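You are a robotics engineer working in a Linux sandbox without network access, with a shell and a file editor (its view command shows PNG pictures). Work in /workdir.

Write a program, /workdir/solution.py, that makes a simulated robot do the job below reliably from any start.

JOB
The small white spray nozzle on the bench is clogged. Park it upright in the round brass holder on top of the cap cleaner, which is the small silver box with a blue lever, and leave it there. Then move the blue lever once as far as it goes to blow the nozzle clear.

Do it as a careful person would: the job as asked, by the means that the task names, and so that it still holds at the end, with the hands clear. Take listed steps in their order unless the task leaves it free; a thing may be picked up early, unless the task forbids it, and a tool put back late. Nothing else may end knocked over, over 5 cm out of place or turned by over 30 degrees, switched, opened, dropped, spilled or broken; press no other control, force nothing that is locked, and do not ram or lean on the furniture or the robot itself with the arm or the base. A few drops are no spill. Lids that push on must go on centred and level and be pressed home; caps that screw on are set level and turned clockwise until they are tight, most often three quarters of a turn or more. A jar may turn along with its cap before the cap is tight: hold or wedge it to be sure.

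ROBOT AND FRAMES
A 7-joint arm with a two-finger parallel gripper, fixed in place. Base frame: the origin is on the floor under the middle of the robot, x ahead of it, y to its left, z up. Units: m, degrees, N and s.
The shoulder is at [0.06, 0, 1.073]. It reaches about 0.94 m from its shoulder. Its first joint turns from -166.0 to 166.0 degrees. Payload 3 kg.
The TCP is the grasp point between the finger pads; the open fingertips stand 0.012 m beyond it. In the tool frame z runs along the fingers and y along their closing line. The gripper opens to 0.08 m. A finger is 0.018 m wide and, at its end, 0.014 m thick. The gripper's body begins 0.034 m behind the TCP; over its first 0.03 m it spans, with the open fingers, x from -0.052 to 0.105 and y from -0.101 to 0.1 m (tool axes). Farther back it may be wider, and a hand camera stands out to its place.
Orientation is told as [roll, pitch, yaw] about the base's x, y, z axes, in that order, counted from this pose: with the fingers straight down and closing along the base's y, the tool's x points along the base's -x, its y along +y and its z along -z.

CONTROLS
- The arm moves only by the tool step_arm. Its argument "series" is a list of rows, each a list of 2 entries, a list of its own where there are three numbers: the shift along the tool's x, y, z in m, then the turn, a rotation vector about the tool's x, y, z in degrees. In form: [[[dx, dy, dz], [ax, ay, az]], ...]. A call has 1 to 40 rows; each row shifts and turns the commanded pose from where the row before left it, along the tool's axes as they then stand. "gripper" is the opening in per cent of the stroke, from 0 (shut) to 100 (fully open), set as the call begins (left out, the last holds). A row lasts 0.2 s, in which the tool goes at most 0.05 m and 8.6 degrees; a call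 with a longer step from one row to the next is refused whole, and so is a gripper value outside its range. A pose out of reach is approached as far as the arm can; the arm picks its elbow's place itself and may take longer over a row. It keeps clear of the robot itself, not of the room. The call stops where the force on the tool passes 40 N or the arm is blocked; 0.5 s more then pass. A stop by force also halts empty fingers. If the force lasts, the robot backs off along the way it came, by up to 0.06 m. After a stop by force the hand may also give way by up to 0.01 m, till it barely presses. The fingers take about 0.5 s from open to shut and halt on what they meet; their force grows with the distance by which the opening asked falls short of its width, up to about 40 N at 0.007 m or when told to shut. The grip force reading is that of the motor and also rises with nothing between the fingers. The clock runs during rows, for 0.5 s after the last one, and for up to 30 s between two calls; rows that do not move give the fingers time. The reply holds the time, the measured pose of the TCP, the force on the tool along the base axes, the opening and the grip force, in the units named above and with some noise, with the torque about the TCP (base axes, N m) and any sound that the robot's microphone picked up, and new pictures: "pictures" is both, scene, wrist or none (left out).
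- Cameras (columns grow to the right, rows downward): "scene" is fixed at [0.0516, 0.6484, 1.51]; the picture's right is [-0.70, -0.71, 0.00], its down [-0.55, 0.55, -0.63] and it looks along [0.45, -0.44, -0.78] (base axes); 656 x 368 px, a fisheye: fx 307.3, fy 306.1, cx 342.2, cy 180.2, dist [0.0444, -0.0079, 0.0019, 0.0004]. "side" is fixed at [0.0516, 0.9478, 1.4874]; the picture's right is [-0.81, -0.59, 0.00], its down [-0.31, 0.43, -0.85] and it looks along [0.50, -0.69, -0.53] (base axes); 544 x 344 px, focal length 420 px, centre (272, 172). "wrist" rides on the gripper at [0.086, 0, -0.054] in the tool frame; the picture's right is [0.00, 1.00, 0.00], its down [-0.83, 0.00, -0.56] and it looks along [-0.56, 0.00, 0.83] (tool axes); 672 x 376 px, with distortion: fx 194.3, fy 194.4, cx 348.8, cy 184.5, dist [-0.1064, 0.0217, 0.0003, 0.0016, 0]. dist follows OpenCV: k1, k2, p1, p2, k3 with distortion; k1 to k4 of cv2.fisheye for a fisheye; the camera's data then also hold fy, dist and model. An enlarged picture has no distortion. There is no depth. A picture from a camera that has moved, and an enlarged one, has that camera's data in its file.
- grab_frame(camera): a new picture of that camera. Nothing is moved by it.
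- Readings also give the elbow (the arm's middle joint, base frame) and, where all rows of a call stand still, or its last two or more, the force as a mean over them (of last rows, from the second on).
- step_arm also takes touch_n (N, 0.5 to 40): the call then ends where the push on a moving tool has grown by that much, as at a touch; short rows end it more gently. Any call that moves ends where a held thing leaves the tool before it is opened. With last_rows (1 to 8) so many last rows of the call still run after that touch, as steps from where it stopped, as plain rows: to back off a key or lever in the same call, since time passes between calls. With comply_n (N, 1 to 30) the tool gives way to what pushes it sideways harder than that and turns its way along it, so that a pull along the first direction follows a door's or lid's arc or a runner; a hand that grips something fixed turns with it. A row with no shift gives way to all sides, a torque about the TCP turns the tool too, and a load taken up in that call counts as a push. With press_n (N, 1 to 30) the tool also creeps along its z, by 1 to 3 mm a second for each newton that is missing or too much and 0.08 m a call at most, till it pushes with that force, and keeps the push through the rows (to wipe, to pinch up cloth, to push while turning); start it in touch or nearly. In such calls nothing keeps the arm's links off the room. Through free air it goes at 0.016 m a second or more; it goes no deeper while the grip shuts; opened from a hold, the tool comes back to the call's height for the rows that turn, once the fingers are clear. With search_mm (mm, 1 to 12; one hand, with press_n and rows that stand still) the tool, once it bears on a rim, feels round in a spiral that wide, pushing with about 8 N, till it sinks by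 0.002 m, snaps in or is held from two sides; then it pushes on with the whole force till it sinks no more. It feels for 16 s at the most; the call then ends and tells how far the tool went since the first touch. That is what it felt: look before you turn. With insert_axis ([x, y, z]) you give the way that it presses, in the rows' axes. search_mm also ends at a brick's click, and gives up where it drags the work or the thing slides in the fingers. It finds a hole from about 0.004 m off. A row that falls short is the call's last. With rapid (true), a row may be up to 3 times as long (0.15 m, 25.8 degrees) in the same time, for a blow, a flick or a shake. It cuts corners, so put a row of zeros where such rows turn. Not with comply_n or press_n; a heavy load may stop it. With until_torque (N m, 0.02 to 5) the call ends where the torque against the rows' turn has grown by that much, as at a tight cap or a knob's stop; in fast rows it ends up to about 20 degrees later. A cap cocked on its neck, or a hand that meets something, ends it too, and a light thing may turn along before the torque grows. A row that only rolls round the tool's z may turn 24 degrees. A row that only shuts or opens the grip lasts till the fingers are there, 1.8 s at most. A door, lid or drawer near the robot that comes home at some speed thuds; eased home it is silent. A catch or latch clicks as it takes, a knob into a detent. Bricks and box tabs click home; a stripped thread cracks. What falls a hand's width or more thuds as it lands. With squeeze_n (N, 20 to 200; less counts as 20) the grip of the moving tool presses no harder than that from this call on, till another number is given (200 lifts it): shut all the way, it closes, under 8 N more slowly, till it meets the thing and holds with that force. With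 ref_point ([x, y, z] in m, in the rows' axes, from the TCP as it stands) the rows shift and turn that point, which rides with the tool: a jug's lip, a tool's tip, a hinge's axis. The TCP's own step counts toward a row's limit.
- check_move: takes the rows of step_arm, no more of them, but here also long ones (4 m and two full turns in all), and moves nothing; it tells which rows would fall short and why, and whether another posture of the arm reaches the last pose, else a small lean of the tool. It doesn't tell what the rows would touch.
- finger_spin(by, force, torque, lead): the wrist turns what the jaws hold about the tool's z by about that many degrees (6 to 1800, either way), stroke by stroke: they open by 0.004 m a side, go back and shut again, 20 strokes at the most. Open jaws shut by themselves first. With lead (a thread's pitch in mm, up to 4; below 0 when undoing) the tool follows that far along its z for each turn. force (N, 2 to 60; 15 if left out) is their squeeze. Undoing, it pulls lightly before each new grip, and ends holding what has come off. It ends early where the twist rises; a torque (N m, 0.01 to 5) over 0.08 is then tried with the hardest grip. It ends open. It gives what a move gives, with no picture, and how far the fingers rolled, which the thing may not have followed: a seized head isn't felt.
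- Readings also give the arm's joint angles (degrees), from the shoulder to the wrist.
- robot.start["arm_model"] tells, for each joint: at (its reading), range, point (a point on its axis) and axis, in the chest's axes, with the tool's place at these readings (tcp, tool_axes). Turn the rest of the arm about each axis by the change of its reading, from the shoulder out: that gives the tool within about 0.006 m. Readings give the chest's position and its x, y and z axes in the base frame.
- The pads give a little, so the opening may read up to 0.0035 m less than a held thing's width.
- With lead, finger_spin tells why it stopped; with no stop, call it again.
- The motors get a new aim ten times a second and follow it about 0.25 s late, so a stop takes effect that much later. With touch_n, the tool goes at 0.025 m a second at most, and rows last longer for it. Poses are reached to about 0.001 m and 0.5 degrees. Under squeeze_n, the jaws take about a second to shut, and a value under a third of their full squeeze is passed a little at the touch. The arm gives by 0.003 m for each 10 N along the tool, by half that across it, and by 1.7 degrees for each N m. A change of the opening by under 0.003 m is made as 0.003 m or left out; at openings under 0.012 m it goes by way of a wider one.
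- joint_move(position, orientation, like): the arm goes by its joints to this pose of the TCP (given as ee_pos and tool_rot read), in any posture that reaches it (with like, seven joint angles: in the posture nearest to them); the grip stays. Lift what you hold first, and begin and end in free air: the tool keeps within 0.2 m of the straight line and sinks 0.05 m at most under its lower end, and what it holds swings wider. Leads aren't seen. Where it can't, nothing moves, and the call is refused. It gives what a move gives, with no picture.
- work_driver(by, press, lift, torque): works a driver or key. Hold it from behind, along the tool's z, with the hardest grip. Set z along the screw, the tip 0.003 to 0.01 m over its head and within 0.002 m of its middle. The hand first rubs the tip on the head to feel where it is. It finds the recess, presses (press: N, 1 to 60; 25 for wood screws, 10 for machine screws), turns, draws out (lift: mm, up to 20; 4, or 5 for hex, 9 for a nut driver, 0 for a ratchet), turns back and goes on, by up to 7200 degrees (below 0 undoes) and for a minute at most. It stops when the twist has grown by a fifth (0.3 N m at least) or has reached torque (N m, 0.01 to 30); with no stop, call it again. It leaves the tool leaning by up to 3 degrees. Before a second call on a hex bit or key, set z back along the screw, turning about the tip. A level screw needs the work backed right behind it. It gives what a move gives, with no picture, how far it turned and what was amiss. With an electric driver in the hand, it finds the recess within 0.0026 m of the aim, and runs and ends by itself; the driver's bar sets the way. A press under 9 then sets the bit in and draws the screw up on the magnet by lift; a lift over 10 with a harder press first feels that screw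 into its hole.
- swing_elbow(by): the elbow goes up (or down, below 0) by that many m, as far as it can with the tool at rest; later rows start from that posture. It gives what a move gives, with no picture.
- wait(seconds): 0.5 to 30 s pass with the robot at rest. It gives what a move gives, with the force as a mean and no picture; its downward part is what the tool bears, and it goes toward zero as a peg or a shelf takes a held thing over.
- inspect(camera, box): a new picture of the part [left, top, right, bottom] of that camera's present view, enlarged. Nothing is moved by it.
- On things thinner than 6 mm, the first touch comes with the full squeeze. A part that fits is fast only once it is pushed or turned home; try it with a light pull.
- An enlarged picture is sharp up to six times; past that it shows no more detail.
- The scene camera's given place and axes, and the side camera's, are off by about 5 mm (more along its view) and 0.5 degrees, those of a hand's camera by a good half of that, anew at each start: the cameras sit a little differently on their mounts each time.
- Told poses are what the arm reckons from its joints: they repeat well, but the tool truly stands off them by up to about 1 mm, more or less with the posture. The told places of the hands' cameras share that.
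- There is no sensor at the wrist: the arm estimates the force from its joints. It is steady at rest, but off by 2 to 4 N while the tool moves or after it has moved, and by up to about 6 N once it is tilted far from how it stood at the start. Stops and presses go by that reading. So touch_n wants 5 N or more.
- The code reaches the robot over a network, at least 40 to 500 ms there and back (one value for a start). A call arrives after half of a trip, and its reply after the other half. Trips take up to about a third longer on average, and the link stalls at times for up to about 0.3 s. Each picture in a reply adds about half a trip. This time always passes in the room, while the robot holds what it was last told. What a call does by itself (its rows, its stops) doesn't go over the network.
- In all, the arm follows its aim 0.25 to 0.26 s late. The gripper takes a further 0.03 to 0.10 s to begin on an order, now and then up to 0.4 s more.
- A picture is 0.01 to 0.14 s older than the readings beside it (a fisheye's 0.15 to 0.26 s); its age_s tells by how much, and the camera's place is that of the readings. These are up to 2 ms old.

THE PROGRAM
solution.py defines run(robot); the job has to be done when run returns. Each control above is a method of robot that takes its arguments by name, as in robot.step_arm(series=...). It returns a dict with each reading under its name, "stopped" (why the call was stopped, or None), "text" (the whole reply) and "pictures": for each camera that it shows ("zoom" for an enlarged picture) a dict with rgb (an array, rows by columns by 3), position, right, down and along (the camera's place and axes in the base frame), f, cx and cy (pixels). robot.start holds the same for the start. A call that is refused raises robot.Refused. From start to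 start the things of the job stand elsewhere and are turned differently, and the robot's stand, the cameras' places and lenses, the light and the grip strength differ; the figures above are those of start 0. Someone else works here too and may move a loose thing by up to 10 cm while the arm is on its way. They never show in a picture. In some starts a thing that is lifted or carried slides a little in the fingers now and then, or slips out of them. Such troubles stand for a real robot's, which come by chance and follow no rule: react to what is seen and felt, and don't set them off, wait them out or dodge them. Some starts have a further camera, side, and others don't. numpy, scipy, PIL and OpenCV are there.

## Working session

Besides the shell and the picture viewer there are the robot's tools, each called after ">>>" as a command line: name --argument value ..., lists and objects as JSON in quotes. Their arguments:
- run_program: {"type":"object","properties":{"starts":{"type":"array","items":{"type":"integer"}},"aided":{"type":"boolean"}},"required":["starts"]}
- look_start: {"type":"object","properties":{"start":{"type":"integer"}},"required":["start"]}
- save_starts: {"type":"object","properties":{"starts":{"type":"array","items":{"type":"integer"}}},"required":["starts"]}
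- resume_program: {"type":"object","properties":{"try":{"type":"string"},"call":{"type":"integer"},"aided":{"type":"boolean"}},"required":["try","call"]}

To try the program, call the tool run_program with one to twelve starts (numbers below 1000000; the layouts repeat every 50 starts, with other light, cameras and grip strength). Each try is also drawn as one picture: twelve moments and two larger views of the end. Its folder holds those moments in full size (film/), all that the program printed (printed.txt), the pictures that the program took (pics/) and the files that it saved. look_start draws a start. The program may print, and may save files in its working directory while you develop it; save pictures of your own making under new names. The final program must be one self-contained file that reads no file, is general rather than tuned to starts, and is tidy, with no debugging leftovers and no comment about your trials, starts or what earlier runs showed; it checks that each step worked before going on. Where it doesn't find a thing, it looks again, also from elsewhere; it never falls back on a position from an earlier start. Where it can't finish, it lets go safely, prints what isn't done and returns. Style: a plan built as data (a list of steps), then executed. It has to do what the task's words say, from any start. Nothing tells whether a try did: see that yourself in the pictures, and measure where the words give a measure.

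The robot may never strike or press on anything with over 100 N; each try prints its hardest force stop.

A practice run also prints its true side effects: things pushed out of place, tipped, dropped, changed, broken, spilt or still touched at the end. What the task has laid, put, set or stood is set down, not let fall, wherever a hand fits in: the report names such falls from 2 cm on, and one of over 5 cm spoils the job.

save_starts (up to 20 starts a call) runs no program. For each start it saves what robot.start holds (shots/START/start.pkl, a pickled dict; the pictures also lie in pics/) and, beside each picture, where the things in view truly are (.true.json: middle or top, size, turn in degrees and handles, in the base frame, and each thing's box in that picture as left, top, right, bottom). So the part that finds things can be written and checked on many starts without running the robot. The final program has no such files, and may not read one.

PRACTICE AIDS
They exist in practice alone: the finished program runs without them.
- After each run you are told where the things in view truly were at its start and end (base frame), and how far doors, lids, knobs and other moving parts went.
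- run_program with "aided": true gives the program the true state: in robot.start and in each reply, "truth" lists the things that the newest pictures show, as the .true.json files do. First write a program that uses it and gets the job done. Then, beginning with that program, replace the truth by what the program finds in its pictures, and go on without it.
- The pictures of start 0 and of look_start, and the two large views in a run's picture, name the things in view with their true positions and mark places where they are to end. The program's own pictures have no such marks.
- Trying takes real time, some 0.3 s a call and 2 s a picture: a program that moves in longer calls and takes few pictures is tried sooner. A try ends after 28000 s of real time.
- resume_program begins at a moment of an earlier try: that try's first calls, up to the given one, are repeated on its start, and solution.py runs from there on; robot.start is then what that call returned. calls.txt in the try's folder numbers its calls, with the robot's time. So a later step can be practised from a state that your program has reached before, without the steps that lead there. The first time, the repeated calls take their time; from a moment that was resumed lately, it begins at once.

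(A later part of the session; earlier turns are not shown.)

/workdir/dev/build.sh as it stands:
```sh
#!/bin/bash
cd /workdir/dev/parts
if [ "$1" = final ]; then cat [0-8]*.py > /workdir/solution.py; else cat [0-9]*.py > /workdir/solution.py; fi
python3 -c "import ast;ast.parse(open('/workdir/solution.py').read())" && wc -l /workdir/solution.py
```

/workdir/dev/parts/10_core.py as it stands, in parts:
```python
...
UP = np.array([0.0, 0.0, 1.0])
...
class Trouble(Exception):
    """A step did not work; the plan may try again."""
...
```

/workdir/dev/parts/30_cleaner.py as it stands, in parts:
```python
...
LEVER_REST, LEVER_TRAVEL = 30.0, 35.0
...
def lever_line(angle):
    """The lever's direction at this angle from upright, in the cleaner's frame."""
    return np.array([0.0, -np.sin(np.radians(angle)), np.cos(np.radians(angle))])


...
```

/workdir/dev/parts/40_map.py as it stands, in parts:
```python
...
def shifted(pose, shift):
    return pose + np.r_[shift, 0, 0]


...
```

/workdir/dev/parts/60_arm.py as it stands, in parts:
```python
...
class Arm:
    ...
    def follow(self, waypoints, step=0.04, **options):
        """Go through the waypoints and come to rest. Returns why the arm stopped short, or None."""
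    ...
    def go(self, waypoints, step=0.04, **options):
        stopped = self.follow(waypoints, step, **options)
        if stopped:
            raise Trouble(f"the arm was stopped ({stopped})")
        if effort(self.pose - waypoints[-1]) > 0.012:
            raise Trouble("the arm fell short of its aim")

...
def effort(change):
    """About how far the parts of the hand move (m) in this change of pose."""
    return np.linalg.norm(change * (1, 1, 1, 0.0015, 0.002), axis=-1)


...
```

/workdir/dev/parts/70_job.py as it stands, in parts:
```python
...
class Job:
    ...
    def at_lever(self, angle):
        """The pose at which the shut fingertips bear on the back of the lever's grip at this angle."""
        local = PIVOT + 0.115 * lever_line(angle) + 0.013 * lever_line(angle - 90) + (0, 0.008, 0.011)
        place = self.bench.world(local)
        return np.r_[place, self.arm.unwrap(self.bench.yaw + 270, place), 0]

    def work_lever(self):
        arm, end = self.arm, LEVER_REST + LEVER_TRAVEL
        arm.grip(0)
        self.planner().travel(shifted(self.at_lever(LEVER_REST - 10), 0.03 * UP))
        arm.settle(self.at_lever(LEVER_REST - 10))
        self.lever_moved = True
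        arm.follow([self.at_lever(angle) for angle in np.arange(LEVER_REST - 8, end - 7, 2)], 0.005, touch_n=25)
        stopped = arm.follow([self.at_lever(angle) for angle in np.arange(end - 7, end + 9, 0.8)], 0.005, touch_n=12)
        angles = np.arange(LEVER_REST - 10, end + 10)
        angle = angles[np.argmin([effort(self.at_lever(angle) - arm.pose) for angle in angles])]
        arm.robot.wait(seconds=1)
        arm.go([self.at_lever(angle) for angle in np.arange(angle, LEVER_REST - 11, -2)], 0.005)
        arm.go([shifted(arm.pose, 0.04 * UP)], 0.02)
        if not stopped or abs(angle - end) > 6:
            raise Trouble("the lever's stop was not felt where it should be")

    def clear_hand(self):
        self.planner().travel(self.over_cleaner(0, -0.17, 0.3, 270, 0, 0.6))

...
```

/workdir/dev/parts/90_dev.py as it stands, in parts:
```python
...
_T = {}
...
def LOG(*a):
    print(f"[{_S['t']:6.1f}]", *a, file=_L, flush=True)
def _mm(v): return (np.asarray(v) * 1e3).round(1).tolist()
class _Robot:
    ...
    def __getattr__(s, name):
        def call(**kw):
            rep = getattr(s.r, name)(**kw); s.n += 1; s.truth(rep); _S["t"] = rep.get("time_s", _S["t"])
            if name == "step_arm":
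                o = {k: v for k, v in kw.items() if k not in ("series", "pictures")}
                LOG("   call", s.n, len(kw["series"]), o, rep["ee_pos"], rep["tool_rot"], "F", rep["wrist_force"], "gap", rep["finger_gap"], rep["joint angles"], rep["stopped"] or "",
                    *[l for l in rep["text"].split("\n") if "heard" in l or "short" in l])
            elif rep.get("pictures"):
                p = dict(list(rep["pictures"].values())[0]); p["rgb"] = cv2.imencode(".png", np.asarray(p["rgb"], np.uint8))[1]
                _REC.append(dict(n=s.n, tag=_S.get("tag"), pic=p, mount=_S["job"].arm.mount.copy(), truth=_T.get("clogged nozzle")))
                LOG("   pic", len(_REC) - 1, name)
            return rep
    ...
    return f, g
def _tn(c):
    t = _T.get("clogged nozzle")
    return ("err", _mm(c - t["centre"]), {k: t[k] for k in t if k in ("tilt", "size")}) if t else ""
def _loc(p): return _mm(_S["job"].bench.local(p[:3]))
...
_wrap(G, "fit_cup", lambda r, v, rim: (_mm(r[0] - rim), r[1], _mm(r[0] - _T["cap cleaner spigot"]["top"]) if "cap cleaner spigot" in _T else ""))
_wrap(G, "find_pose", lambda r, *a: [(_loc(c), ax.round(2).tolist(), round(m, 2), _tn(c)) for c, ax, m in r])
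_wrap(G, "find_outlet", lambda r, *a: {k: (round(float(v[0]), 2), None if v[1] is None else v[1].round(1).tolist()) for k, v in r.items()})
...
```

```bash
cd /workdir; cut -c1-260 runs/012_start2/log.txt | grep -v "   pic"
```

```text
[   0.0] > find_cleaner
[   2.1]    call 1 7 {} [0.4364, 0.2322, 1.272] [-0.1, -0.1, -28.4] F [-0.8, 1.4, -1.3] gap 0.08 [22.7, -20.1, 7.2, 110.2, 2.3, 89.8, 57.9] 
[   5.8]    call 3 12 {} [0.4364, 0.2323, 1.272] [0.0, 0.0, 31.5] F [-1.5, 0.1, 0.9] gap 0.08 [30.5, -19.9, 1.0, 110.2, 0.3, 89.7, -0.2] 
[   9.5]    call 5 12 {} [0.4365, 0.2324, 1.272] [0.1, 0.1, 91.7] F [-0.6, 1.1, 0.3] gap 0.08 [38.2, -19.9, -5.2, 110.0, -1.7, 89.9, -58.4] 
[   9.5] =  camera_shift (array([0.0016, 0.0027, 0.0008]), 0.583209753036499) cpu 0.3
[   9.5] =  spot_cleaner (array([  0.3639,   0.5235,   0.8894, 320.9531]), 0.8502732575382048) cpu 2.3
[  15.8]    call 7 12 {} [0.2557, 0.3906, 1.2097] [-0.1, -0.3, 51.4] F [-1.3, 0.1, -1.0] gap 0.08 [43.2, -23.6, 16.6, 121.6, 6.5, 80.9, 6.0] 
[  15.8] =  spot_cleaner (array([  0.3595,   0.5311,   0.9008, 315.7793]), 0.686574166053727) cpu 0.4
[  15.8] =  fit_cleaner (array([  0.37  ,   0.54  ,   0.8814, 314.8054]), array([-0.0047,  0.0063,  0.0043]), np.float64(0.677619923044134)) cpu 0.2
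[  15.8] > map_bench
[  15.8] > survey
[  20.5]    call 10 12 {} [0.4811, 0.1855, 1.2003] [0.4, 0.2, 44.6] F [-1.8, 0.4, -0.1] gap 0.08 [28.4, -18.0, -4.1, 118.8, -0.9, 79.5, -19.9] 
[  24.3]    call 12 12 {} [0.3265, 0.3421, 1.2007] [-0.3, -0.1, 44.5] F [-0.3, -0.3, -0.4] gap 0.08 [39.2, -23.4, 10.8, 123.3, 4.0, 79.6, 3.9] 
[  28.4]    call 15 12 {} [0.1715, 0.4977, 1.202] [0.1, -0.3, 45.0] F [-1.6, 1.3, -0.8] gap 0.08 [46.4, -11.1, 28.2, 110.2, 5.3, 79.3, 28.1] 
[  31.9]    call 18 9 {} [0.0193, 0.6181, 1.202] [0.2, 0.3, 44.8] F [-1.4, 0.4, -0.8] gap 0.08 [59.0, 13.7, 40.1, 85.0, -8.5, 84.5, 54.4] 
[  38.6]    call 20 27 {} [0.1552, 0.6936, 1.2013] [0.2, 20.1, -135.0] F [-1.2, 0.5, -1.1] gap 0.08 [41.2, 26.1, 57.8, 80.9, -38.7, 73.4, -123.6] 
[  41.3]    call 22 7 {} [0.2861, 0.5827, 1.2017] [0.2, 20.0, -135.0] F [-1.4, -0.1, -0.9] gap 0.08 [3.8, 1.3, 67.7, 104.2, -12.1, 57.8, -148.7] 
[  44.4]    call 25 7 {} [0.4113, 0.4546, 1.2013] [0.0, 20.1, -135.4] F [-1.0, 1.6, -0.4] gap 0.08 [1.9, -14.2, 46.8, 116.0, 10.6, 54.0, -179.7] 
[  47.6]    call 28 7 {} [0.5399, 0.3274, 1.2012] [-0.2, 19.7, -150.5] F [-1.2, 0.7, -0.6] gap 0.08 [-8.3, -10.8, 40.0, 114.7, 7.6, 54.1, -180.5] 
[  51.2]    call 30 12 {} [0.3273, 0.5414, 1.1999] [0.1, 30.1, -177.1] F [-0.4, 0.1, -1.0] gap 0.08 [-21.2, -12.9, 86.1, 105.8, -15.8, 62.0, -110.7] 
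[  52.9]    call 31 4 {} [0.3275, 0.5398, 1.1222] [0.1, 30.1, -177.1] F [1.6, -0.5, 0.2] gap 0.08 [-28.2, -15.2, 93.2, 114.8, -15.1, 51.6, -107.8] 
[  52.9] =  fit_cleaner (array([  0.3675,   0.5381,   0.8802, 314.5127]), array([0.5746, 0.0393, 0.3852]), np.float64(0.7759976379665326)) cpu 0.8
[  52.9] > white_things
[  52.9] =  white_things [([-76, -143, 11], 0.45), ([-64, -56, 11], 0.36), ([-173, -36, 11], 0.32), ([-64, 93, 11], 0.24), ([-303, -38, 11], 0.23), ([137, -221, 11], 0.21)] cpu 0.8
[  52.9] =  map_bench (np.float64(-0.24000000000000002), array([  0.3675,   0.5381,   0.8802, 314.5127])) cpu 5.0
[  52.9] > measure_holder
[  61.1]    call 34 7 {'gripper': 32.5} [0.3275, 0.5398, 1.1222] [0.1, 30.1, -177.1] F [1.6, -0.4, 0.2] gap 0.0256 [-28.2, -15.1, 93.2, 114.8, -15.1, 51.6, -107.8] 
[  61.1] =  way (([-23.9, -24.8, 133.7], 46, 35), 'room', [93.5, 44.8], [44.8], 'z', [242, 242, 242, 187, 133, 133, 133]) cpu 0.1
[  63.3]    call 35 6 {} [0.3335, 0.5381, 1.0139] [-0.1, 34.7, -179.9] F [0.9, -0.3, -0.7] gap 0.0256 [-41.5, -26.7, 106.5, 122.9, -11.4, 36.4, -101.8] 
[  63.3] =  fit_cup ([0.1, -0.1, 0.0], np.float64(1.0), [-0.5, 1.0, 7.2]) cpu 0.0
[  63.3] > find_nozzle
[  63.3] > examine
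[  63.3] =  way (([-93.5, -153.3, 86.7], 30, 18), 'room', [44.6, 37.7], [37.7], 'z', [133, 133, 133, 110, 86, 86, 86]) cpu 0.2
[  66.4]    call 37 8 {} [0.1924, 0.4973, 0.966] [0.0, 18.4, 165.2] F [-1.3, 0.8, -2.2] gap 0.0256 [-22.9, -16.3, 101.5, 131.9, -3.3, 46.0, -84.0] 
[  66.4] =  way (([-76.1, -118.8, 85.6], 90, -15), 'room', [37.1, 38.1], [37.1], 'z', [85, 85, 85, 85, 85, 85, 85]) cpu 0.2
[  70.4]    call 39 12 {} [0.2293, 0.5094, 0.9653] [-0.4, -14.8, -134.9] F [-1.6, 0.2, 0.6] gap 0.0256 [-59.9, -20.3, 125.9, 115.8, 23.7, 68.2, -171.3] 
[  70.4] =  find_pose [([-75.6, -142.5, 7.5], [-0.0, 0.0, 1.0], np.float64(0.83), ('err', [-0.2, 1.1, 0.7], {'size': [0.015, 0.014, 0.015], 'tilt': 0})), ([-75.7, -141.7, 8.4], [0.68, 0.73, 0.01], np.float64(0.64), ('err', [0.3, 1.8, 1.6], {'size': [0.015, 0.0
[  70.4] =  find_outlet {1: (0.73, [0.7, 0.8, 0.0]), -1: (0.49, [0.7, 0.8, 0.0])} cpu 0.1
[  70.4] =  examine ([-75.9, -142.9, 11.0], ([-75.6, -142.5, 7.5], [-0.0, 0.0, 1.0])) cpu 1.0
[  70.4] > present_nozzle
[  70.4] > choose_grasp
[  70.4] =  choose_grasp (([-75.6, -142.5, 19.4], 270, 35), 0, 23.4) cpu 0.6
[  70.4] > pick_up
[  70.4] > take
[  70.4] =  way (([-75.6, -142.5, 31.4], 270, 35), 'room', [37.7, 27.4], [24.0], 'z', [85, 111, 111, 78, 58, 58, 31]) cpu 0.2
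[  79.2]    call 41 29 {} [0.2134, 0.492, 0.9126] [-0.4, 35.1, 44.9] F [-1.0, -0.5, -0.3] gap 0.0256 [-58.5, -47.6, 114.9, 103.5, 44.6, 97.5, -6.1] 
[  79.2] > check_place
[  79.2]    match1 0.82
[  79.2]    fit1 [-0.  0.  1.] 0.97
[  79.2] =  check_place ([-0.2, -0.6, 0.0], ('err', [-0.4, 0.5, 0.7], {'size': [0.015, 0.014, 0.015], 'tilt': 0})) cpu 0.1
[  81.1]    call 43 3 {} [0.2124, 0.4913, 0.9116] [0.2, 34.9, 44.8] F [-0.8, -0.1, 0.0] gap 0.0256 [-58.3, -47.3, 114.8, 104.1, 45.1, 97.1, -6.1] 
[  83.5]    call 44 8 {'touch_n': 7} [0.2122, 0.4913, 0.8996] [-0.4, 35.1, 44.9] F [-0.6, 1.6, -1.0] gap 0.0256 [-58.8, -48.6, 115.7, 103.9, 45.5, 96.4, -6.5] 
[  85.9]    call 45 7 {'gripper': 0.0, 'squeeze_n': 30} [0.2121, 0.4914, 0.8996] [-0.4, 35.1, 44.9] F [-0.5, 1.6, -1.1] gap 0.014 [-58.8, -48.5, 115.8, 103.9, 45.5, 96.4, -6.5] 
[  88.0]    call 46 6 {} [0.2125, 0.4916, 0.9118] [0.4, 35.4, 45.4] F [-0.3, 1.1, -0.6] gap 0.014 [-58.8, -47.5, 115.1, 103.6, 44.9, 97.6, -6.5] 
[  88.0] > check_load
[  88.0]    match1 0.73
[  88.0]    fit1 [ 0.01 -0.01  1.  ] 0.95
[  88.0] =  check_load ([-7.2, 0.4, 9.4], ('err', [-0.6, 0.2, -0.1], {'size': [0.015, 0.014, 0.015], 'tilt': 1})) cpu 0.1
[  88.0] > park
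[  88.0] =  way (([0.1, 0.5, 96.5], 46, 35), 'room', [27.6, 11.7], [11.7], 'z', [31, 53, 54, 73, 104, 105, 96]) cpu 0.2
[  94.3]    call 48 24 {} [0.3677, 0.5378, 0.9772] [-0.1, 35.8, -179.8] F [-0.2, -0.6, 0.6] gap 0.014 [-52.9, -30.1, 114.9, 122.2, -11.7, 30.1, -102.0] 
[  94.3] > check_load
[  94.3]    match1 0.76
[  94.3]    fit1 [-0.02  0.01  1.  ] 0.97
[  94.3] =  check_load ([-7.1, -0.3, 9.6], ('err', [0.6, 0.1, 0.3], {'size': [0.015, 0.014, 0.015], 'tilt': 1})) cpu 0.1
[  96.3]    call 50 3 {} [0.368, 0.5377, 0.9736] [0.2, 35.4, -179.1] F [-0.6, -0.2, 0.3] gap 0.014 [-53.7, -30.1, 115.7, 122.2, -11.5, 29.9, -102.7] 
[  96.3] > lower_and_release
[  99.2]    call 51 13 {'touch_n': 6} [0.3677, 0.5383, 0.9651] [-0.3, 35.1, -179.4] F [0.8, 0.6, 1.3] gap 0.014 [-54.7, -30.7, 116.8, 122.5, -10.8, 28.6, -102.5] stopped in row 10: the force on the tool changed by as much as was asked; the commanded pose now l
[ 101.6]    call 52 7 {'gripper': 32.5} [0.3677, 0.5383, 0.9652] [-0.3, 35.1, -179.9] F [1.1, 0.5, 1.4] gap 0.026 [-54.7, -30.9, 116.8, 122.3, -10.6, 29.0, -102.2] 
[ 103.8]    call 53 7 {} [0.3677, 0.538, 0.9811] [0.2, 35.4, -179.6] F [-0.4, -1.0, 0.4] gap 0.026 [-52.9, -29.5, 114.9, 121.8, -11.7, 31.1, -102.5] 
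[ 103.8] =  lower_and_release True cpu 0.0
[ 103.8] > check_parked
[ 103.8] > examine
[ 103.8] =  way (([-29.1, -29.8, 139.0], 45, 35), 'room', [14.6, 53.5], [14.6], 'z', [100, 100, 100, 110, 129, 129, 139]) cpu 0.2
[ 105.9]    call 54 5 {} [0.326, 0.5379, 1.019] [-0.4, 34.8, 179.9] F [-1.4, -0.7, -1.1] gap 0.026 [-40.7, -24.0, 106.6, 123.1, -15.5, 37.5, -98.5] 
[ 105.9] =  way (([-20.6, -12.2, 147.2], 210, -15), 'room', [53.0, 40.2], [26.9], 'z', [138, 138, 148, 162, 180, 147, 147]) cpu 0.2
[ 113.4]    call 56 30 {} [0.3439, 0.5446, 1.027] [0.0, -15.1, -15.0] F [-1.6, -0.8, -1.1] gap 0.026 [-45.0, -55.7, 92.7, 107.4, 45.7, 68.1, 50.3] 
[ 113.4] =  find_pose [([-0.6, 0.5, 71.6], [-0.0, -0.0, 1.0], np.float64(0.74), ('err', [0.4, 1.0, 0.9], {'size': [0.015, 0.014, 0.015], 'tilt': 0})), ([-0.3, 0.6, 71.5], [0.29, 0.96, 0.02], np.float64(0.58), ('err', [0.7, 0.8, 0.8], {'size': [0.015, 0.014, 0.
[ 113.4] =  find_outlet {1: (0.57, [-1.0, -0.1, -0.0]), -1: (0.47, [-1.0, -0.1, -0.0])} cpu 0.1
[ 113.4] =  examine ([0.1, -0.0, 72.6], ([-0.6, 0.5, 71.6], [-0.0, -0.0, 1.0])) cpu 1.0
[ 113.4] > work_lever
[ 116.7]    call 58 7 {'gripper': 0.0} [0.344, 0.5446, 1.0271] [0.0, -15.1, -14.9] F [-1.6, -0.7, -1.1] gap 0.0 [-45.0, -55.7, 92.7, 107.4, 45.7, 68.1, 50.3] 
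[ 116.7] =  way (([56.0, 20.9, 193.5], 270, 0), 'room', [40.4, 53.7], [23.7], 'z', [146, 146, 146, 171, 193, 193, 193]) cpu 0.2
[ 120.0]    call 59 11 {} [0.4218, 0.5124, 1.0744] [0.0, 0.0, 44.4] F [-0.7, 1.0, -1.6] gap 0.0 [-64.4, -36.3, 104.1, 98.2, 36.5, 75.1, -12.3] 
[ 122.8]    call 60 10 {} [0.4213, 0.5133, 1.0438] [0.0, -0.1, 44.4] F [-1.2, 0.3, -0.1] gap 0.0 [-65.0, -37.8, 105.9, 100.7, 38.4, 71.8, -13.4] 
[ 124.2]    call 61 3 {} [0.4213, 0.5132, 1.0438] [0.0, -0.1, 44.4] F [-1.2, 0.3, -0.1] gap 0.0 [-65.0, -37.8, 105.9, 100.7, 38.4, 71.8, -13.4] 
[ 129.0]    call 62 20 {'touch_n': 25} [0.3784, 0.4698, 1.0072] [0.2, 0.4, 44.9] F [0.0, 3.2, 1.9] gap 0.0 [-50.9, -34.4, 98.3, 116.6, 38.7, 64.1, -15.3] 
[ 132.4]    call 63 22 {'touch_n': 12} [0.3721, 0.4634, 0.9948] [-0.4, -0.3, 44.5] F [0.2, 2.1, 2.7] gap 0.0 [-48.7, -34.5, 97.7, 119.7, 39.3, 61.3, -15.2] stopped in row 13: the force on the tool changed by as much as was asked; the commanded pose now lies on
[ 139.8]    call 65 24 {} [0.4196, 0.5113, 1.0419] [0.3, 0.1, 44.5] F [0.9, 2.0, -1.0] gap 0.0 [-64.4, -37.9, 105.4, 101.3, 38.8, 71.7, -13.8] 
[ 141.6]    call 66 5 {} [0.42, 0.5113, 1.0818] [-0.2, 0.2, 44.5] F [-2.3, 1.7, -0.3] gap 0.0 [-63.8, -36.3, 103.0, 97.7, 36.2, 76.3, -12.2] 
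[ 141.6] > check_parked
[ 141.6] > examine
[ 141.6] =  way (([-0.0, 20.4, 148.3], 270, 18), 'room', [52.9, 32.4], [32.4], 'z', [201, 201, 201, 174, 148, 148, 148]) cpu 0.3
[ 143.9]    call 67 6 {} [0.3821, 0.5523, 1.0283] [0.1, 17.9, 44.9] F [-1.5, 0.0, -2.1] gap 0.0 [-79.6, -46.9, 116.9, 78.3, 39.3, 97.2, -7.1] 
[ 143.9] =  way (([-20.6, -12.2, 147.2], 210, -15), 'room', [32.2, 40.2], [22.3], 'z', [148, 151, 151, 169, 160, 160, 147]) cpu 0.3
[ 148.3]    call 69 14 {} [0.3443, 0.5448, 1.0273] [-0.2, -15.1, -15.1] F [-0.2, -0.5, -0.2] gap 0.0 [-45.2, -55.6, 92.9, 107.1, 45.3, 68.3, 50.6] 
[ 148.3] =  find_pose [([-0.5, 0.6, 71.5], [-0.0, -0.0, 1.0], np.float64(0.7), ('err', [0.5, 0.9, 0.8], {'size': [0.015, 0.014, 0.015], 'tilt': 0})), ([-0.5, -0.8, 74.2], [0.99, 0.15, -0.02], np.float64(0.59), ('err', [-0.5, -0.0, 3.4], {'size': [0.015, 0.014,
[ 148.3] =  find_outlet {1: (0.57, [-1.0, -0.1, -0.0]), -1: (0.51, [-1.0, -0.1, -0.0])} cpu 0.1
[ 148.3] =  examine ([0.1, -0.0, 72.6], ([-0.5, 0.6, 71.5], [-0.0, -0.0, 1.0])) cpu 1.1
[ 148.3] > clear_hand
[ 148.3] =  way (([-0.0, -170.0, 300.0], 270, 0), 'room', [40.5, 119.3], [40.5], 'z', [147, 147, 147, 223, 300, 300, 300]) cpu 0.3
[ 152.7]    call 71 10 {} [0.2473, 0.418, 1.1799] [0.1, 0.0, 44.7] F [-1.1, 0.9, -0.7] gap 0.0 [4.7, -31.5, 49.2, 121.3, 23.7, 81.3, 0.9] 
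```

View /workdir/runs/012_start2/film.png

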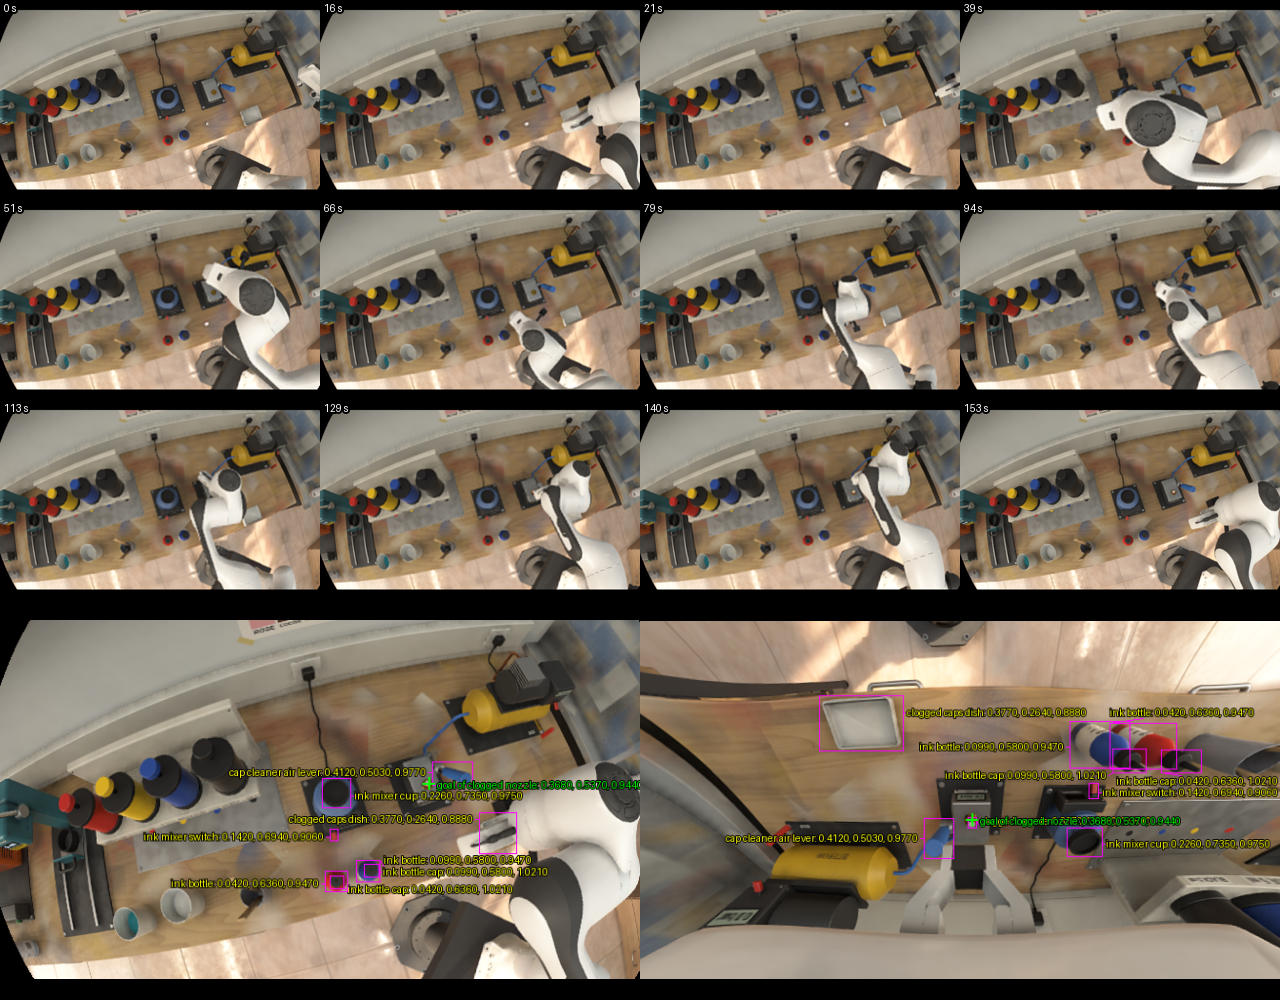

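```bash
cd /workdir/dev; python3 - <<'E'
s=open('parts/70_job.py').read()
old=s[s.index("        angles = np.arange(LEVER_REST - 10, end + 10)"):s.index("    def clear_hand")]
new='''        angles = np.arange(LEVER_REST - 10, end + 10, 0.25)
        angle = angles[np.argmin([effort(self.at_lever(angle) - arm.pose) for angle in angles])]
        arm.follow([self.at_lever(angle + 1.25)], 0.0005)
        push = np.dot(arm.robot.wait(seconds=1)["wrist_force"], lever_line(angle - 90) @ self.bench.axes)
        arm.go([self.at_lever(angle) for angle in np.arange(angle, LEVER_REST - 11, -2)], 0.005)
        arm.go([shifted(arm.pose, 0.04 * UP)], 0.02)
        if not stopped or push < 6 or abs(angle - end) > 6:
            raise Trouble("the lever's stop was not felt where it should be")

'''
s=s.replace(old,new)
open('parts/70_job.py','w').write(s)
s=open('parts/90_dev.py').read()
s=s.replace('''            elif rep.get("pictures"):''','''            elif name == "wait":
                LOG("   wait F", rep["wrist_force"], {k: v for k, v in _T.get("cap cleaner air lever", {}).items() if "turn" in k or "angle" in k or "at" == k})
            elif rep.get("pictures"):''')
s=s.replace('''def _tn(c):
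    t = _T.get("clogged nozzle")
    return ("err", _mm(c - t["centre"]), {k: t[k] for k in t if k in ("tilt", "size")}) if t else ""''','''def _tn(c):
    t = _T.get("clogged nozzle")
    return f"err{_mm(c - t['centre'])}t{t.get('tilt')}" if t else ""''')
s=s.replace("round(m, 2), _tn(c))","round(float(m), 2), _tn(c))")
open('parts/90_dev.py','w').write(s)
E
cat > sum.sh <<'E'
#!/bin/bash
# usage: sum.sh RUN [pattern]
for d in /workdir/runs/$1_start*; do echo "== $d"; grep -E "${2:-^.{9}(!|=  (choose_grasp|examine|white_things))|wait F|Error}" $d/log.txt | sed 's/ cpu.*//; s/np.float64//g' | cut -c1-${3:-200}; done
E
chmod +x sum.sh; ./build.sh
```

```text
1425 /workdir/solution.py
```

>>> run_program --starts '[1,7,16,29,28,18]' --aided true

```text
start 1: the program ran to its end; ended at 284 s after 114 calls; force stops 0; side effects: none; picture: runs/013_start1/film.png
truly, at the start (base frame, m): clogged nozzle middle [0.387, 0.507, 0.887], turned -107.0 degrees; cap cleaner spigot top [0.297, 0.537, 0.944], turned -135.0 degrees; cap cleaner air lever middle [0.341, 0.503, 0.977], turned to -0.0 degrees (shut 0.0, open 35.0); ink bottle cap middle [0.028, 0.58, 1.021], turned -45.0 degrees; ink bottle middle [0.028, 0.58, 0.947], turned -45.0 degrees; ink mixer cup middle [0.156, 0.735, 0.975], slid to -0.0 (shut 0.0, open 0.005); ink bottle middle [-0.028, 0.636, 0.947], turned -45.0 degrees; ink mixer switch middle [0.072, 0.694, 0.906], turned to -0.0 degrees (shut 0.0, open 50.0); clogged caps dish middle [0.394, 0.243, 0.888], turned -45.0 degrees
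truly, at the end (base frame, m): clogged nozzle middle [0.387, 0.507, 0.887], turned -107.0 degrees; cap cleaner spigot top [0.297, 0.537, 0.944], turned -135.0 degrees; cap cleaner air lever middle [0.341, 0.503, 0.977], turned to -0.0 degrees (shut 0.0, open 35.0); ink bottle cap middle [0.028, 0.58, 1.021], turned -45.0 degrees; ink bottle middle [0.028, 0.58, 0.947], turned -45.0 degrees; ink bottle cap middle [-0.028, 0.636, 1.021], turned -45.0 degrees; ink mixer cup middle [0.156, 0.735, 0.975], slid to -0.0 (shut 0.0, open 0.005); ink bottle middle [-0.028, 0.636, 0.947], turned -45.0 degrees; ink mixer switch middle [0.072, 0.694, 0.906], turned to -0.0 degrees (shut 0.0, open 50.0); clogged caps dish middle [0.394, 0.243, 0.888], turned -45.0 degrees
truly, parts that move: cap cleaner air lever turns from 0 (shut) to 35 (open) degrees: -0 at the start, -0 to -0 on the way, -0 at the end; ink mixer cup slides from 0 (shut) to 5 (open) mm: -0 at the start, -0 to -0 on the way, -0 at the end; ink mixer switch turns from 0 (shut) to 50 (open) degrees: -0 at the start, -0 to -0 on the way, -0 at the end; compressor switch turns from 0 (shut) to 50 (open) degrees: -0 at the start, -0 to -0 on the way, -0 at the end; compressor drain valve turns from 0 (shut) to 90 (open) degrees: 0 at the start, 0 to 0 on the way, 0 at the end; black tint pump slides from 0 (shut) to 13 (open) mm: -0 at the start, -0 to -0 on the way, -0 at the end; right aerosol bench drawer slides from 0 (shut) to 360 (open) mm: 0 at the start, 0 to 0 on the way, 0 at the end
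Could not stand the nozzle where it can be taken: the arm was stopped (stopped in row 17: the force on the tool changed by as much as was asked; the commanded pose now lies on the row's line, as far along as the tool got).
Could not pick up the nozzle: the arm was stopped (stopped in row 7: the force on the tool changed by as much as was asked; the commanded pose now lies on the row's line, as far along as the tool got).
Could not stand the nozzle where it can be taken: there is no free way.
Could not pick up the nozzle: the nozzle is no longer where it was.
Could not find the nozzle: the arm was stopped (stopped in row 2: the force on the tool changed by as much as was asked; the commanded pose now lies on the row's line, as far along as the tool got).
Could not pick up the nozzle: the nozzle is no longer where it was.
Could not find the nozzle: the arm was stopped (stopped in row 2: the force on the tool changed by as much as was asked; the commanded pose now lies on the row's line, as far along as the tool got).
Could not pick up the nozzle: the arm was stopped (stopped in row 15: the force on the tool changed by as much as was asked; the commanded pose now lies on the row's line, as far along as the tool got).
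Could not stand the nozzle where it can be taken: the nozzle is no longer where it was.
Could not stand the nozzle where it can be taken: the nozzle is no longer where it was.
Could not stand the nozzle where it can be taken: the arm was stopped (stopped in row 23: the force on the tool changed by as much as was asked; the commanded pose now lies on the row's line, as far along as the tool got).
Could not stand the nozzle where it can be taken: the arm was stopped (stopped in row 5: the force on the tool changed by as much as was asked; the commanded pose now lies on the row's line, as far along as the tool got).
Not done: find the nozzle; stand the nozzle where it can be taken; pick up the nozzle; park the nozzle in the holder; see that the nozzle stands in the holder; move the lever once to its stop; see that the nozzle has stayed in the holder; take the hand clear.
time 283.9

start 7: the program ran to its end; ended at 212 s after 95 calls; force stops 0; side effects: none; picture: runs/013_start7/film.png
truly, at the start (base frame, m): clogged nozzle middle [0.013, 0.672, 0.887], turned -28.0 degrees; cap cleaner spigot top [0.368, 0.537, 0.944], turned -135.0 degrees; cap cleaner air lever middle [0.412, 0.503, 0.977], turned to -0.0 degrees (shut 0.0, open 35.0); compressor switch middle [0.747, 0.28, 1.059], turned to -0.0 degrees (shut 0.0, open 50.0)
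truly, at the end (base frame, m): clogged nozzle middle [0.367, 0.538, 0.951], turned 68.0 degrees; cap cleaner spigot top [0.368, 0.537, 0.944], turned -135.0 degrees; cap cleaner air lever middle [0.412, 0.503, 0.977], turned to -0.0 degrees (shut 0.0, open 35.0); ink bottle cap middle [0.099, 0.58, 1.021], turned -45.0 degrees; clogged caps dish middle [0.349, 0.358, 0.888], turned -45.0 degrees; ink bottle middle [0.099, 0.58, 0.947], turned -45.0 degrees; ink bottle cap middle [0.044, 0.631, 1.021], turned -45.0 degrees; ink mixer cup middle [0.226, 0.735, 0.975], slid to -0.0 (shut 0.0, open 0.005); ink bottle middle [0.044, 0.631, 0.947], turned -45.0 degrees; ink mixer switch middle [0.142, 0.694, 0.906], turned to -0.0 degrees (shut 0.0, open 50.0)
truly, parts that move: cap cleaner air lever turns from 0 (shut) to 35 (open) degrees: -0 at the start, -0 to 35 on the way, -0 at the end; compressor switch turns from 0 (shut) to 50 (open) degrees: -0 at the start, -0 to -0 on the way, -0 at the end; ink mixer cup slides from 0 (shut) to 5 (open) mm: -0 at the start, -0 to -0 on the way, -0 at the end; ink mixer switch turns from 0 (shut) to 50 (open) degrees: -0 at the start, -0 to -0 on the way, -0 at the end; compressor drain valve turns from 0 (shut) to 90 (open) degrees: 0 at the start, 0 to 0 on the way, 0 at the end; black tint pump slides from 0 (shut) to 13 (open) mm: -0 at the start, -0 to -0 on the way, -0 at the end; blue tint pump slides from 0 (shut) to 13 (open) mm: -0 at the start, -0 to -0 on the way, -0 at the end; yellow tint pump slides from 0 (shut) to 13 (open) mm: -0 at the start, -0 to -0 on the way, -0 at the end
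The nozzle stands in the holder and the lever has been moved once.
time 211.9

start 16: the program ran to its end; ended at 302 s after 139 calls; force stops 0; side effects: none; picture: runs/013_start16/film.png
truly, at the start (base frame, m): clogged nozzle middle [0.032, 0.497, 0.887], turned 85.0 degrees; cap cleaner spigot top [0.368, 0.467, 0.944], turned -135.0 degrees; cap cleaner air lever middle [0.412, 0.432, 0.977], turned to -0.0 degrees (shut 0.0, open 35.0); ink bottle cap middle [0.099, 0.509, 1.021], turned -45.0 degrees; ink bottle cap middle [0.042, 0.566, 1.021], turned -45.0 degrees; ink bottle middle [0.099, 0.509, 0.947], turned -45.0 degrees; ink bottle middle [0.042, 0.566, 0.947], turned -45.0 degrees; ink mixer cup middle [0.226, 0.665, 0.975], slid to -0.0 (shut 0.0, open 0.005); ink mixer switch middle [0.142, 0.623, 0.906], turned to -0.0 degrees (shut 0.0, open 50.0)
truly, at the end (base frame, m): clogged nozzle middle [0.367, 0.467, 0.951], turned 52.0 degrees; cap cleaner spigot top [0.368, 0.467, 0.944], turned -135.0 degrees; cap cleaner air lever middle [0.412, 0.432, 0.977], turned to -0.0 degrees (shut 0.0, open 35.0); ink mixer cup middle [0.226, 0.665, 0.975], slid to -0.0 (shut 0.0, open 0.005); ink bottle cap middle [0.099, 0.509, 1.021], turned -45.0 degrees; ink bottle middle [0.099, 0.509, 0.947], turned -45.0 degrees; ink mixer switch middle [0.142, 0.623, 0.906], turned to -0.0 degrees (shut 0.0, open 50.0); ink bottle cap middle [0.042, 0.566, 1.021], turned -45.0 degrees; clogged caps dish middle [0.433, 0.204, 0.888], turned -45.0 degrees; ink bottle middle [0.042, 0.566, 0.947], turned -45.0 degrees; right aerosol bench drawer middle [0.473, 0.332, 0.747], slid to 0.0 (shut 0.0, open 0.36); ink mixer cord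 middle [0.402, 0.814, 0.895]
truly, parts that move: cap cleaner air lever turns from 0 (shut) to 35 (open) degrees: -0 at the start, -0 to 35 on the way, -0 at the end; ink mixer cup slides from 0 (shut) to 5 (open) mm: -0 at the start, -0 to -0 on the way, -0 at the end; ink mixer switch turns from 0 (shut) to 50 (open) degrees: -0 at the start, -0 to -0 on the way, -0 at the end; compressor switch turns from 0 (shut) to 50 (open) degrees: -0 at the start, -0 to -0 on the way, -0 at the end; compressor drain valve turns from 0 (shut) to 90 (open) degrees: 0 at the start, 0 to 0 on the way, 0 at the end; black tint pump slides from 0 (shut) to 13 (open) mm: -0 at the start, -0 to -0 on the way, -0 at the end; blue tint pump slides from 0 (shut) to 13 (open) mm: -0 at the start, -0 to -0 on the way, -0 at the end; yellow tint pump slides from 0 (shut) to 13 (open) mm: -0 at the start, -0 to -0 on the way, -0 at the end
Could not pick up the nozzle: the nozzle is no longer where it was.
Could not find the nozzle: there is no free way.
Could not find the nozzle: there is no free way.
Could not find the nozzle: there is no free way.
Could not move the lever once to its stop: the lever's stop was not felt where it should be.
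Could not take the hand clear: there is no free way.
Could not take the hand clear: there is no free way.
Could not take the hand clear: there is no free way.
Could not take the hand clear: there is no free way.
Could not take the hand clear: there is no free way.
Could not take the hand clear: there is no free way.
Could not take the hand clear: there is no free way.
Could not take the hand clear: there is no free way.
Not done: take the hand clear.
time 302.2

start 29: the program ran to its end; ended at 333 s after 147 calls; force stops 0; side effects: none; picture: runs/013_start29/film.png
truly, at the start (base frame, m): clogged nozzle middle [0.11, 0.692, 0.887], turned -76.0 degrees; cap cleaner spigot top [0.368, 0.537, 0.944], turned -135.0 degrees; cap cleaner air lever middle [0.412, 0.503, 0.977], turned to -0.0 degrees (shut 0.0, open 35.0); ink bottle cap middle [0.099, 0.58, 1.021], turned -45.0 degrees; ink bottle cap middle [0.042, 0.636, 1.021], turned -45.0 degrees; ink bottle middle [0.099, 0.58, 0.947], turned -45.0 degrees; ink bottle middle [0.042, 0.636, 0.947], turned -45.0 degrees; ink mixer switch middle [0.142, 0.694, 0.906], turned to -0.0 degrees (shut 0.0, open 50.0)
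truly, at the end (base frame, m): clogged nozzle middle [0.368, 0.538, 0.951], turned 60.0 degrees; cap cleaner spigot top [0.368, 0.537, 0.944], turned -135.0 degrees; cap cleaner air lever middle [0.412, 0.503, 0.977], turned to -0.0 degrees (shut 0.0, open 35.0); ink bottle cap middle [0.097, 0.578, 1.021], turned -45.0 degrees; ink bottle middle [0.097, 0.578, 0.947], turned -45.0 degrees; clogged caps dish middle [0.38, 0.327, 0.888], turned -45.0 degrees; ink bottle cap middle [0.042, 0.636, 1.021], turned -45.0 degrees; ink mixer cup middle [0.226, 0.735, 0.975], slid to -0.0 (shut 0.0, open 0.005); ink bottle middle [0.042, 0.636, 0.947], turned -45.0 degrees; ink mixer switch middle [0.142, 0.694, 0.906], turned to -0.0 degrees (shut 0.0, open 50.0)
truly, parts that move: cap cleaner air lever turns from 0 (shut) to 35 (open) degrees: -0 at the start, -0 to 35 on the way, -0 at the end; ink mixer switch turns from 0 (shut) to 50 (open) degrees: -0 at the start, -0 to -0 on the way, -0 at the end; ink mixer cup slides from 0 (shut) to 5 (open) mm: -0 at the start, -0 to -0 on the way, -0 at the end; compressor switch turns from 0 (shut) to 50 (open) degrees: -0 at the start, -0 to -0 on the way, -0 at the end; compressor drain valve turns from 0 (shut) to 90 (open) degrees: 0 at the start, 0 to 0 on the way, 0 at the end; black tint pump slides from 0 (shut) to 13 (open) mm: -0 at the start, -0 to -0 on the way, -0 at the end; blue tint pump slides from 0 (shut) to 13 (open) mm: -0 at the start, -0 to -0 on the way, -0 at the end; yellow tint pump slides from 0 (shut) to 13 (open) mm: -0 at the start, -0 to -0 on the way, -0 at the end
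Could not stand the nozzle where it can be taken: the arm was stopped (stopped in row 14: the force on the tool changed by as much as was asked; the commanded pose now lies on the row's line, as far along as the tool got).
Could not stand the nozzle where it can be taken: the arm was stopped (stopped in row 14: the force on the tool changed by as much as was asked; the commanded pose now lies on the row's line, as far along as the tool got).
Could not stand the nozzle where it can be taken: the hand met something on its way down.
Could not stand the nozzle where it can be taken: the arm was stopped (stopped in row 29: the force on the tool changed by as much as was asked; the commanded pose now lies on the row's line, as far along as the tool got).
Could not stand the nozzle where it can be taken: the arm was stopped (stopped in row 24: the force on the tool changed by as much as was asked; the commanded pose now lies on the row's line, as far along as the tool got).
Could not move the lever once to its stop: the lever's stop was not felt where it should be.
The nozzle stands in the holder and the lever has been moved once.
time 333.5

start 28: the program ran to its end; ended at 408 s after 146 calls; force stops 0; side effects: none; picture: runs/013_start28/film.png
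truly, at the start (base frame, m): clogged nozzle middle [0.379, -0.708, 0.887], turned -47.0 degrees; cap cleaner spigot top [0.37, -0.59, 0.944], turned 90.0 degrees; cap cleaner air lever middle [0.314, -0.597, 0.977], turned to -0.0 degrees (shut 0.0, open 35.0); compressor switch middle [-0.08, -0.676, 1.059], turned to -0.0 degrees (shut 0.0, open 50.0); compressor drain valve middle [-0.1, -0.633, 0.949], turned to 0.0 degrees (shut 0.0, open 90.0)
truly, at the end (base frame, m): clogged nozzle middle [0.358, -0.78, 0.887], turned -24.0 degrees; cap cleaner spigot top [0.37, -0.59, 0.944], turned 90.0 degrees; cap cleaner air lever middle [0.314, -0.597, 0.977], turned to -0.0 degrees (shut 0.0, open 35.0); ink bottle cap middle [0.59, -0.43, 1.021], turned -180.0 degrees; ink bottle middle [0.59, -0.43, 0.947], turned -180.0 degrees; ink bottle cap middle [0.67, -0.43, 1.021], turned -180.0 degrees; clogged caps dish middle [0.17, -0.531, 0.888], turned -180.0 degrees; ink mixer cup middle [0.61, -0.63, 0.975], slid to -0.0 (shut 0.0, open 0.005); ink bottle middle [0.67, -0.43, 0.947], turned -180.0 degrees; ink mixer switch middle [0.64, -0.541, 0.906], turned to -0.0 degrees (shut 0.0, open 50.0)
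truly, parts that move: cap cleaner air lever turns from 0 (shut) to 35 (open) degrees: -0 at the start, -0 to -0 on the way, -0 at the end; compressor switch turns from 0 (shut) to 50 (open) degrees: -0 at the start, -0 to -0 on the way, -0 at the end; compressor drain valve turns from 0 (shut) to 90 (open) degrees: 0 at the start, 0 to 0 on the way, 0 at the end; ink mixer cup slides from 0 (shut) to 5 (open) mm: -0 at the start, -0 to -0 on the way, -0 at the end; ink mixer switch turns from 0 (shut) to 50 (open) degrees: -0 at the start, -0 to -0 on the way, -0 at the end; black tint pump slides from 0 (shut) to 13 (open) mm: -0 at the start, -0 to -0 on the way, -0 at the end
Could not stand the nozzle where it can be taken: the nozzle is no longer where it was.
Could not stand the nozzle where it can be taken: the hand has no room at the nozzle.
Could not stand the nozzle where it can be taken: the hand has no room at the nozzle.
Could not stand the nozzle where it can be taken: the hand has no room at the nozzle.
Could not stand the nozzle where it can be taken: the hand has no room at the nozzle.
Could not stand the nozzle where it can be taken: the hand has no room at the nozzle.
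Could not stand the nozzle where it can be taken: the hand has no room at the nozzle.
Could not stand the nozzle where it can be taken: the hand has no room at the nozzle.
Could not stand the nozzle where it can be taken: the hand has no room at the nozzle.
Could not stand the nozzle where it can be taken: the hand has no room at the nozzle.
Could not stand the nozzle where it can be taken: the hand has no room at the nozzle.
Could not stand the nozzle where it can be taken: the hand has no room at the nozzle.
Not done: find the nozzle; stand the nozzle where it can be taken; pick up the nozzle; park the nozzle in the holder; see that the nozzle stands in the holder; move the lever once to its stop; see that the nozzle has stayed in the holder; take the hand clear.
time 407.9

start 18: the program ran to its end; ended at 592 s after 268 calls; force stops 2, the hardest at 40 N; side effects: none; picture: runs/013_start18/film.png
truly, at the start (base frame, m): clogged nozzle middle [0.192, 0.668, 0.887], turned 55.0 degrees; cap cleaner spigot top [0.403, 0.573, 0.944], turned -135.0 degrees; cap cleaner air lever middle [0.448, 0.538, 0.977], turned to -0.0 degrees (shut 0.0, open 35.0); compressor switch middle [0.782, 0.316, 1.059], turned to -0.0 degrees (shut 0.0, open 50.0); clogged caps dish middle [0.424, 0.31, 0.888], turned -45.0 degrees
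truly, at the end (base frame, m): clogged nozzle middle [0.402, 0.574, 0.951], turned 136.0 degrees; cap cleaner spigot top [0.403, 0.573, 0.944], turned -135.0 degrees; cap cleaner air lever middle [0.448, 0.538, 0.977], turned to -0.0 degrees (shut 0.0, open 35.0); ink bottle cap middle [0.126, 0.624, 1.021], turned -46.0 degrees; ink bottle middle [0.126, 0.624, 0.947], turned -46.0 degrees; ink bottle cap middle [0.068, 0.671, 1.021], turned -46.0 degrees; clogged caps dish middle [0.424, 0.31, 0.888], turned -45.0 degrees; ink mixer cup middle [0.262, 0.771, 0.975], slid to -0.0 (shut 0.0, open 0.005); ink bottle middle [0.068, 0.671, 0.947], turned -46.0 degrees; ink mixer switch middle [0.178, 0.729, 0.906], turned to -0.0 degrees (shut 0.0, open 50.0)
truly, parts that move: cap cleaner air lever turns from 0 (shut) to 35 (open) degrees: -0 at the start, -0 to 35 on the way, -0 at the end; compressor switch turns from 0 (shut) to 50 (open) degrees: -0 at the start, -0 to -0 on the way, -0 at the end; ink mixer cup slides from 0 (shut) to 5 (open) mm: -0 at the start, -0 to -0 on the way, -0 at the end; ink mixer switch turns from 0 (shut) to 50 (open) degrees: -0 at the start, -0 to -0 on the way, -0 at the end; compressor drain valve turns from 0 (shut) to 90 (open) degrees: 0 at the start, 0 to 0 on the way, 0 at the end; black tint pump slides from 0 (shut) to 13 (open) mm: -0 at the start, -0 to -0 on the way, -0 at the end; right aerosol bench drawer slides from 0 (shut) to 360 (open) mm: 0 at the start, 0 to 0 on the way, 0 at the end; middle aerosol bench drawer slides from 0 (shut) to 360 (open) mm: 0 at the start, 0 to 0 on the way, 0 at the end
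Could not stand the nozzle where it can be taken: the hand met something on its way down.
Could not stand the nozzle where it can be taken: the hand met something on its way down.
Could not stand the nozzle where it can be taken: the hand met something on its way down.
Could not stand the nozzle where it can be taken: the hand met something on its way down.
Could not stand the nozzle where it can be taken: the hand met something on its way down.
Could not stand the nozzle where it can be taken: the hand met something on its way down.
Could not stand the nozzle where it can be taken: the hand met something on its way down.
Could not stand the nozzle where it can be taken: the hand met something on its way down.
Could not pick up the nozzle: the hand met something on its way down.
Could not stand the nozzle where it can be taken: the hand met something on its way down.
The nozzle stands in the holder and the lever has been moved once.
time 592.3
```

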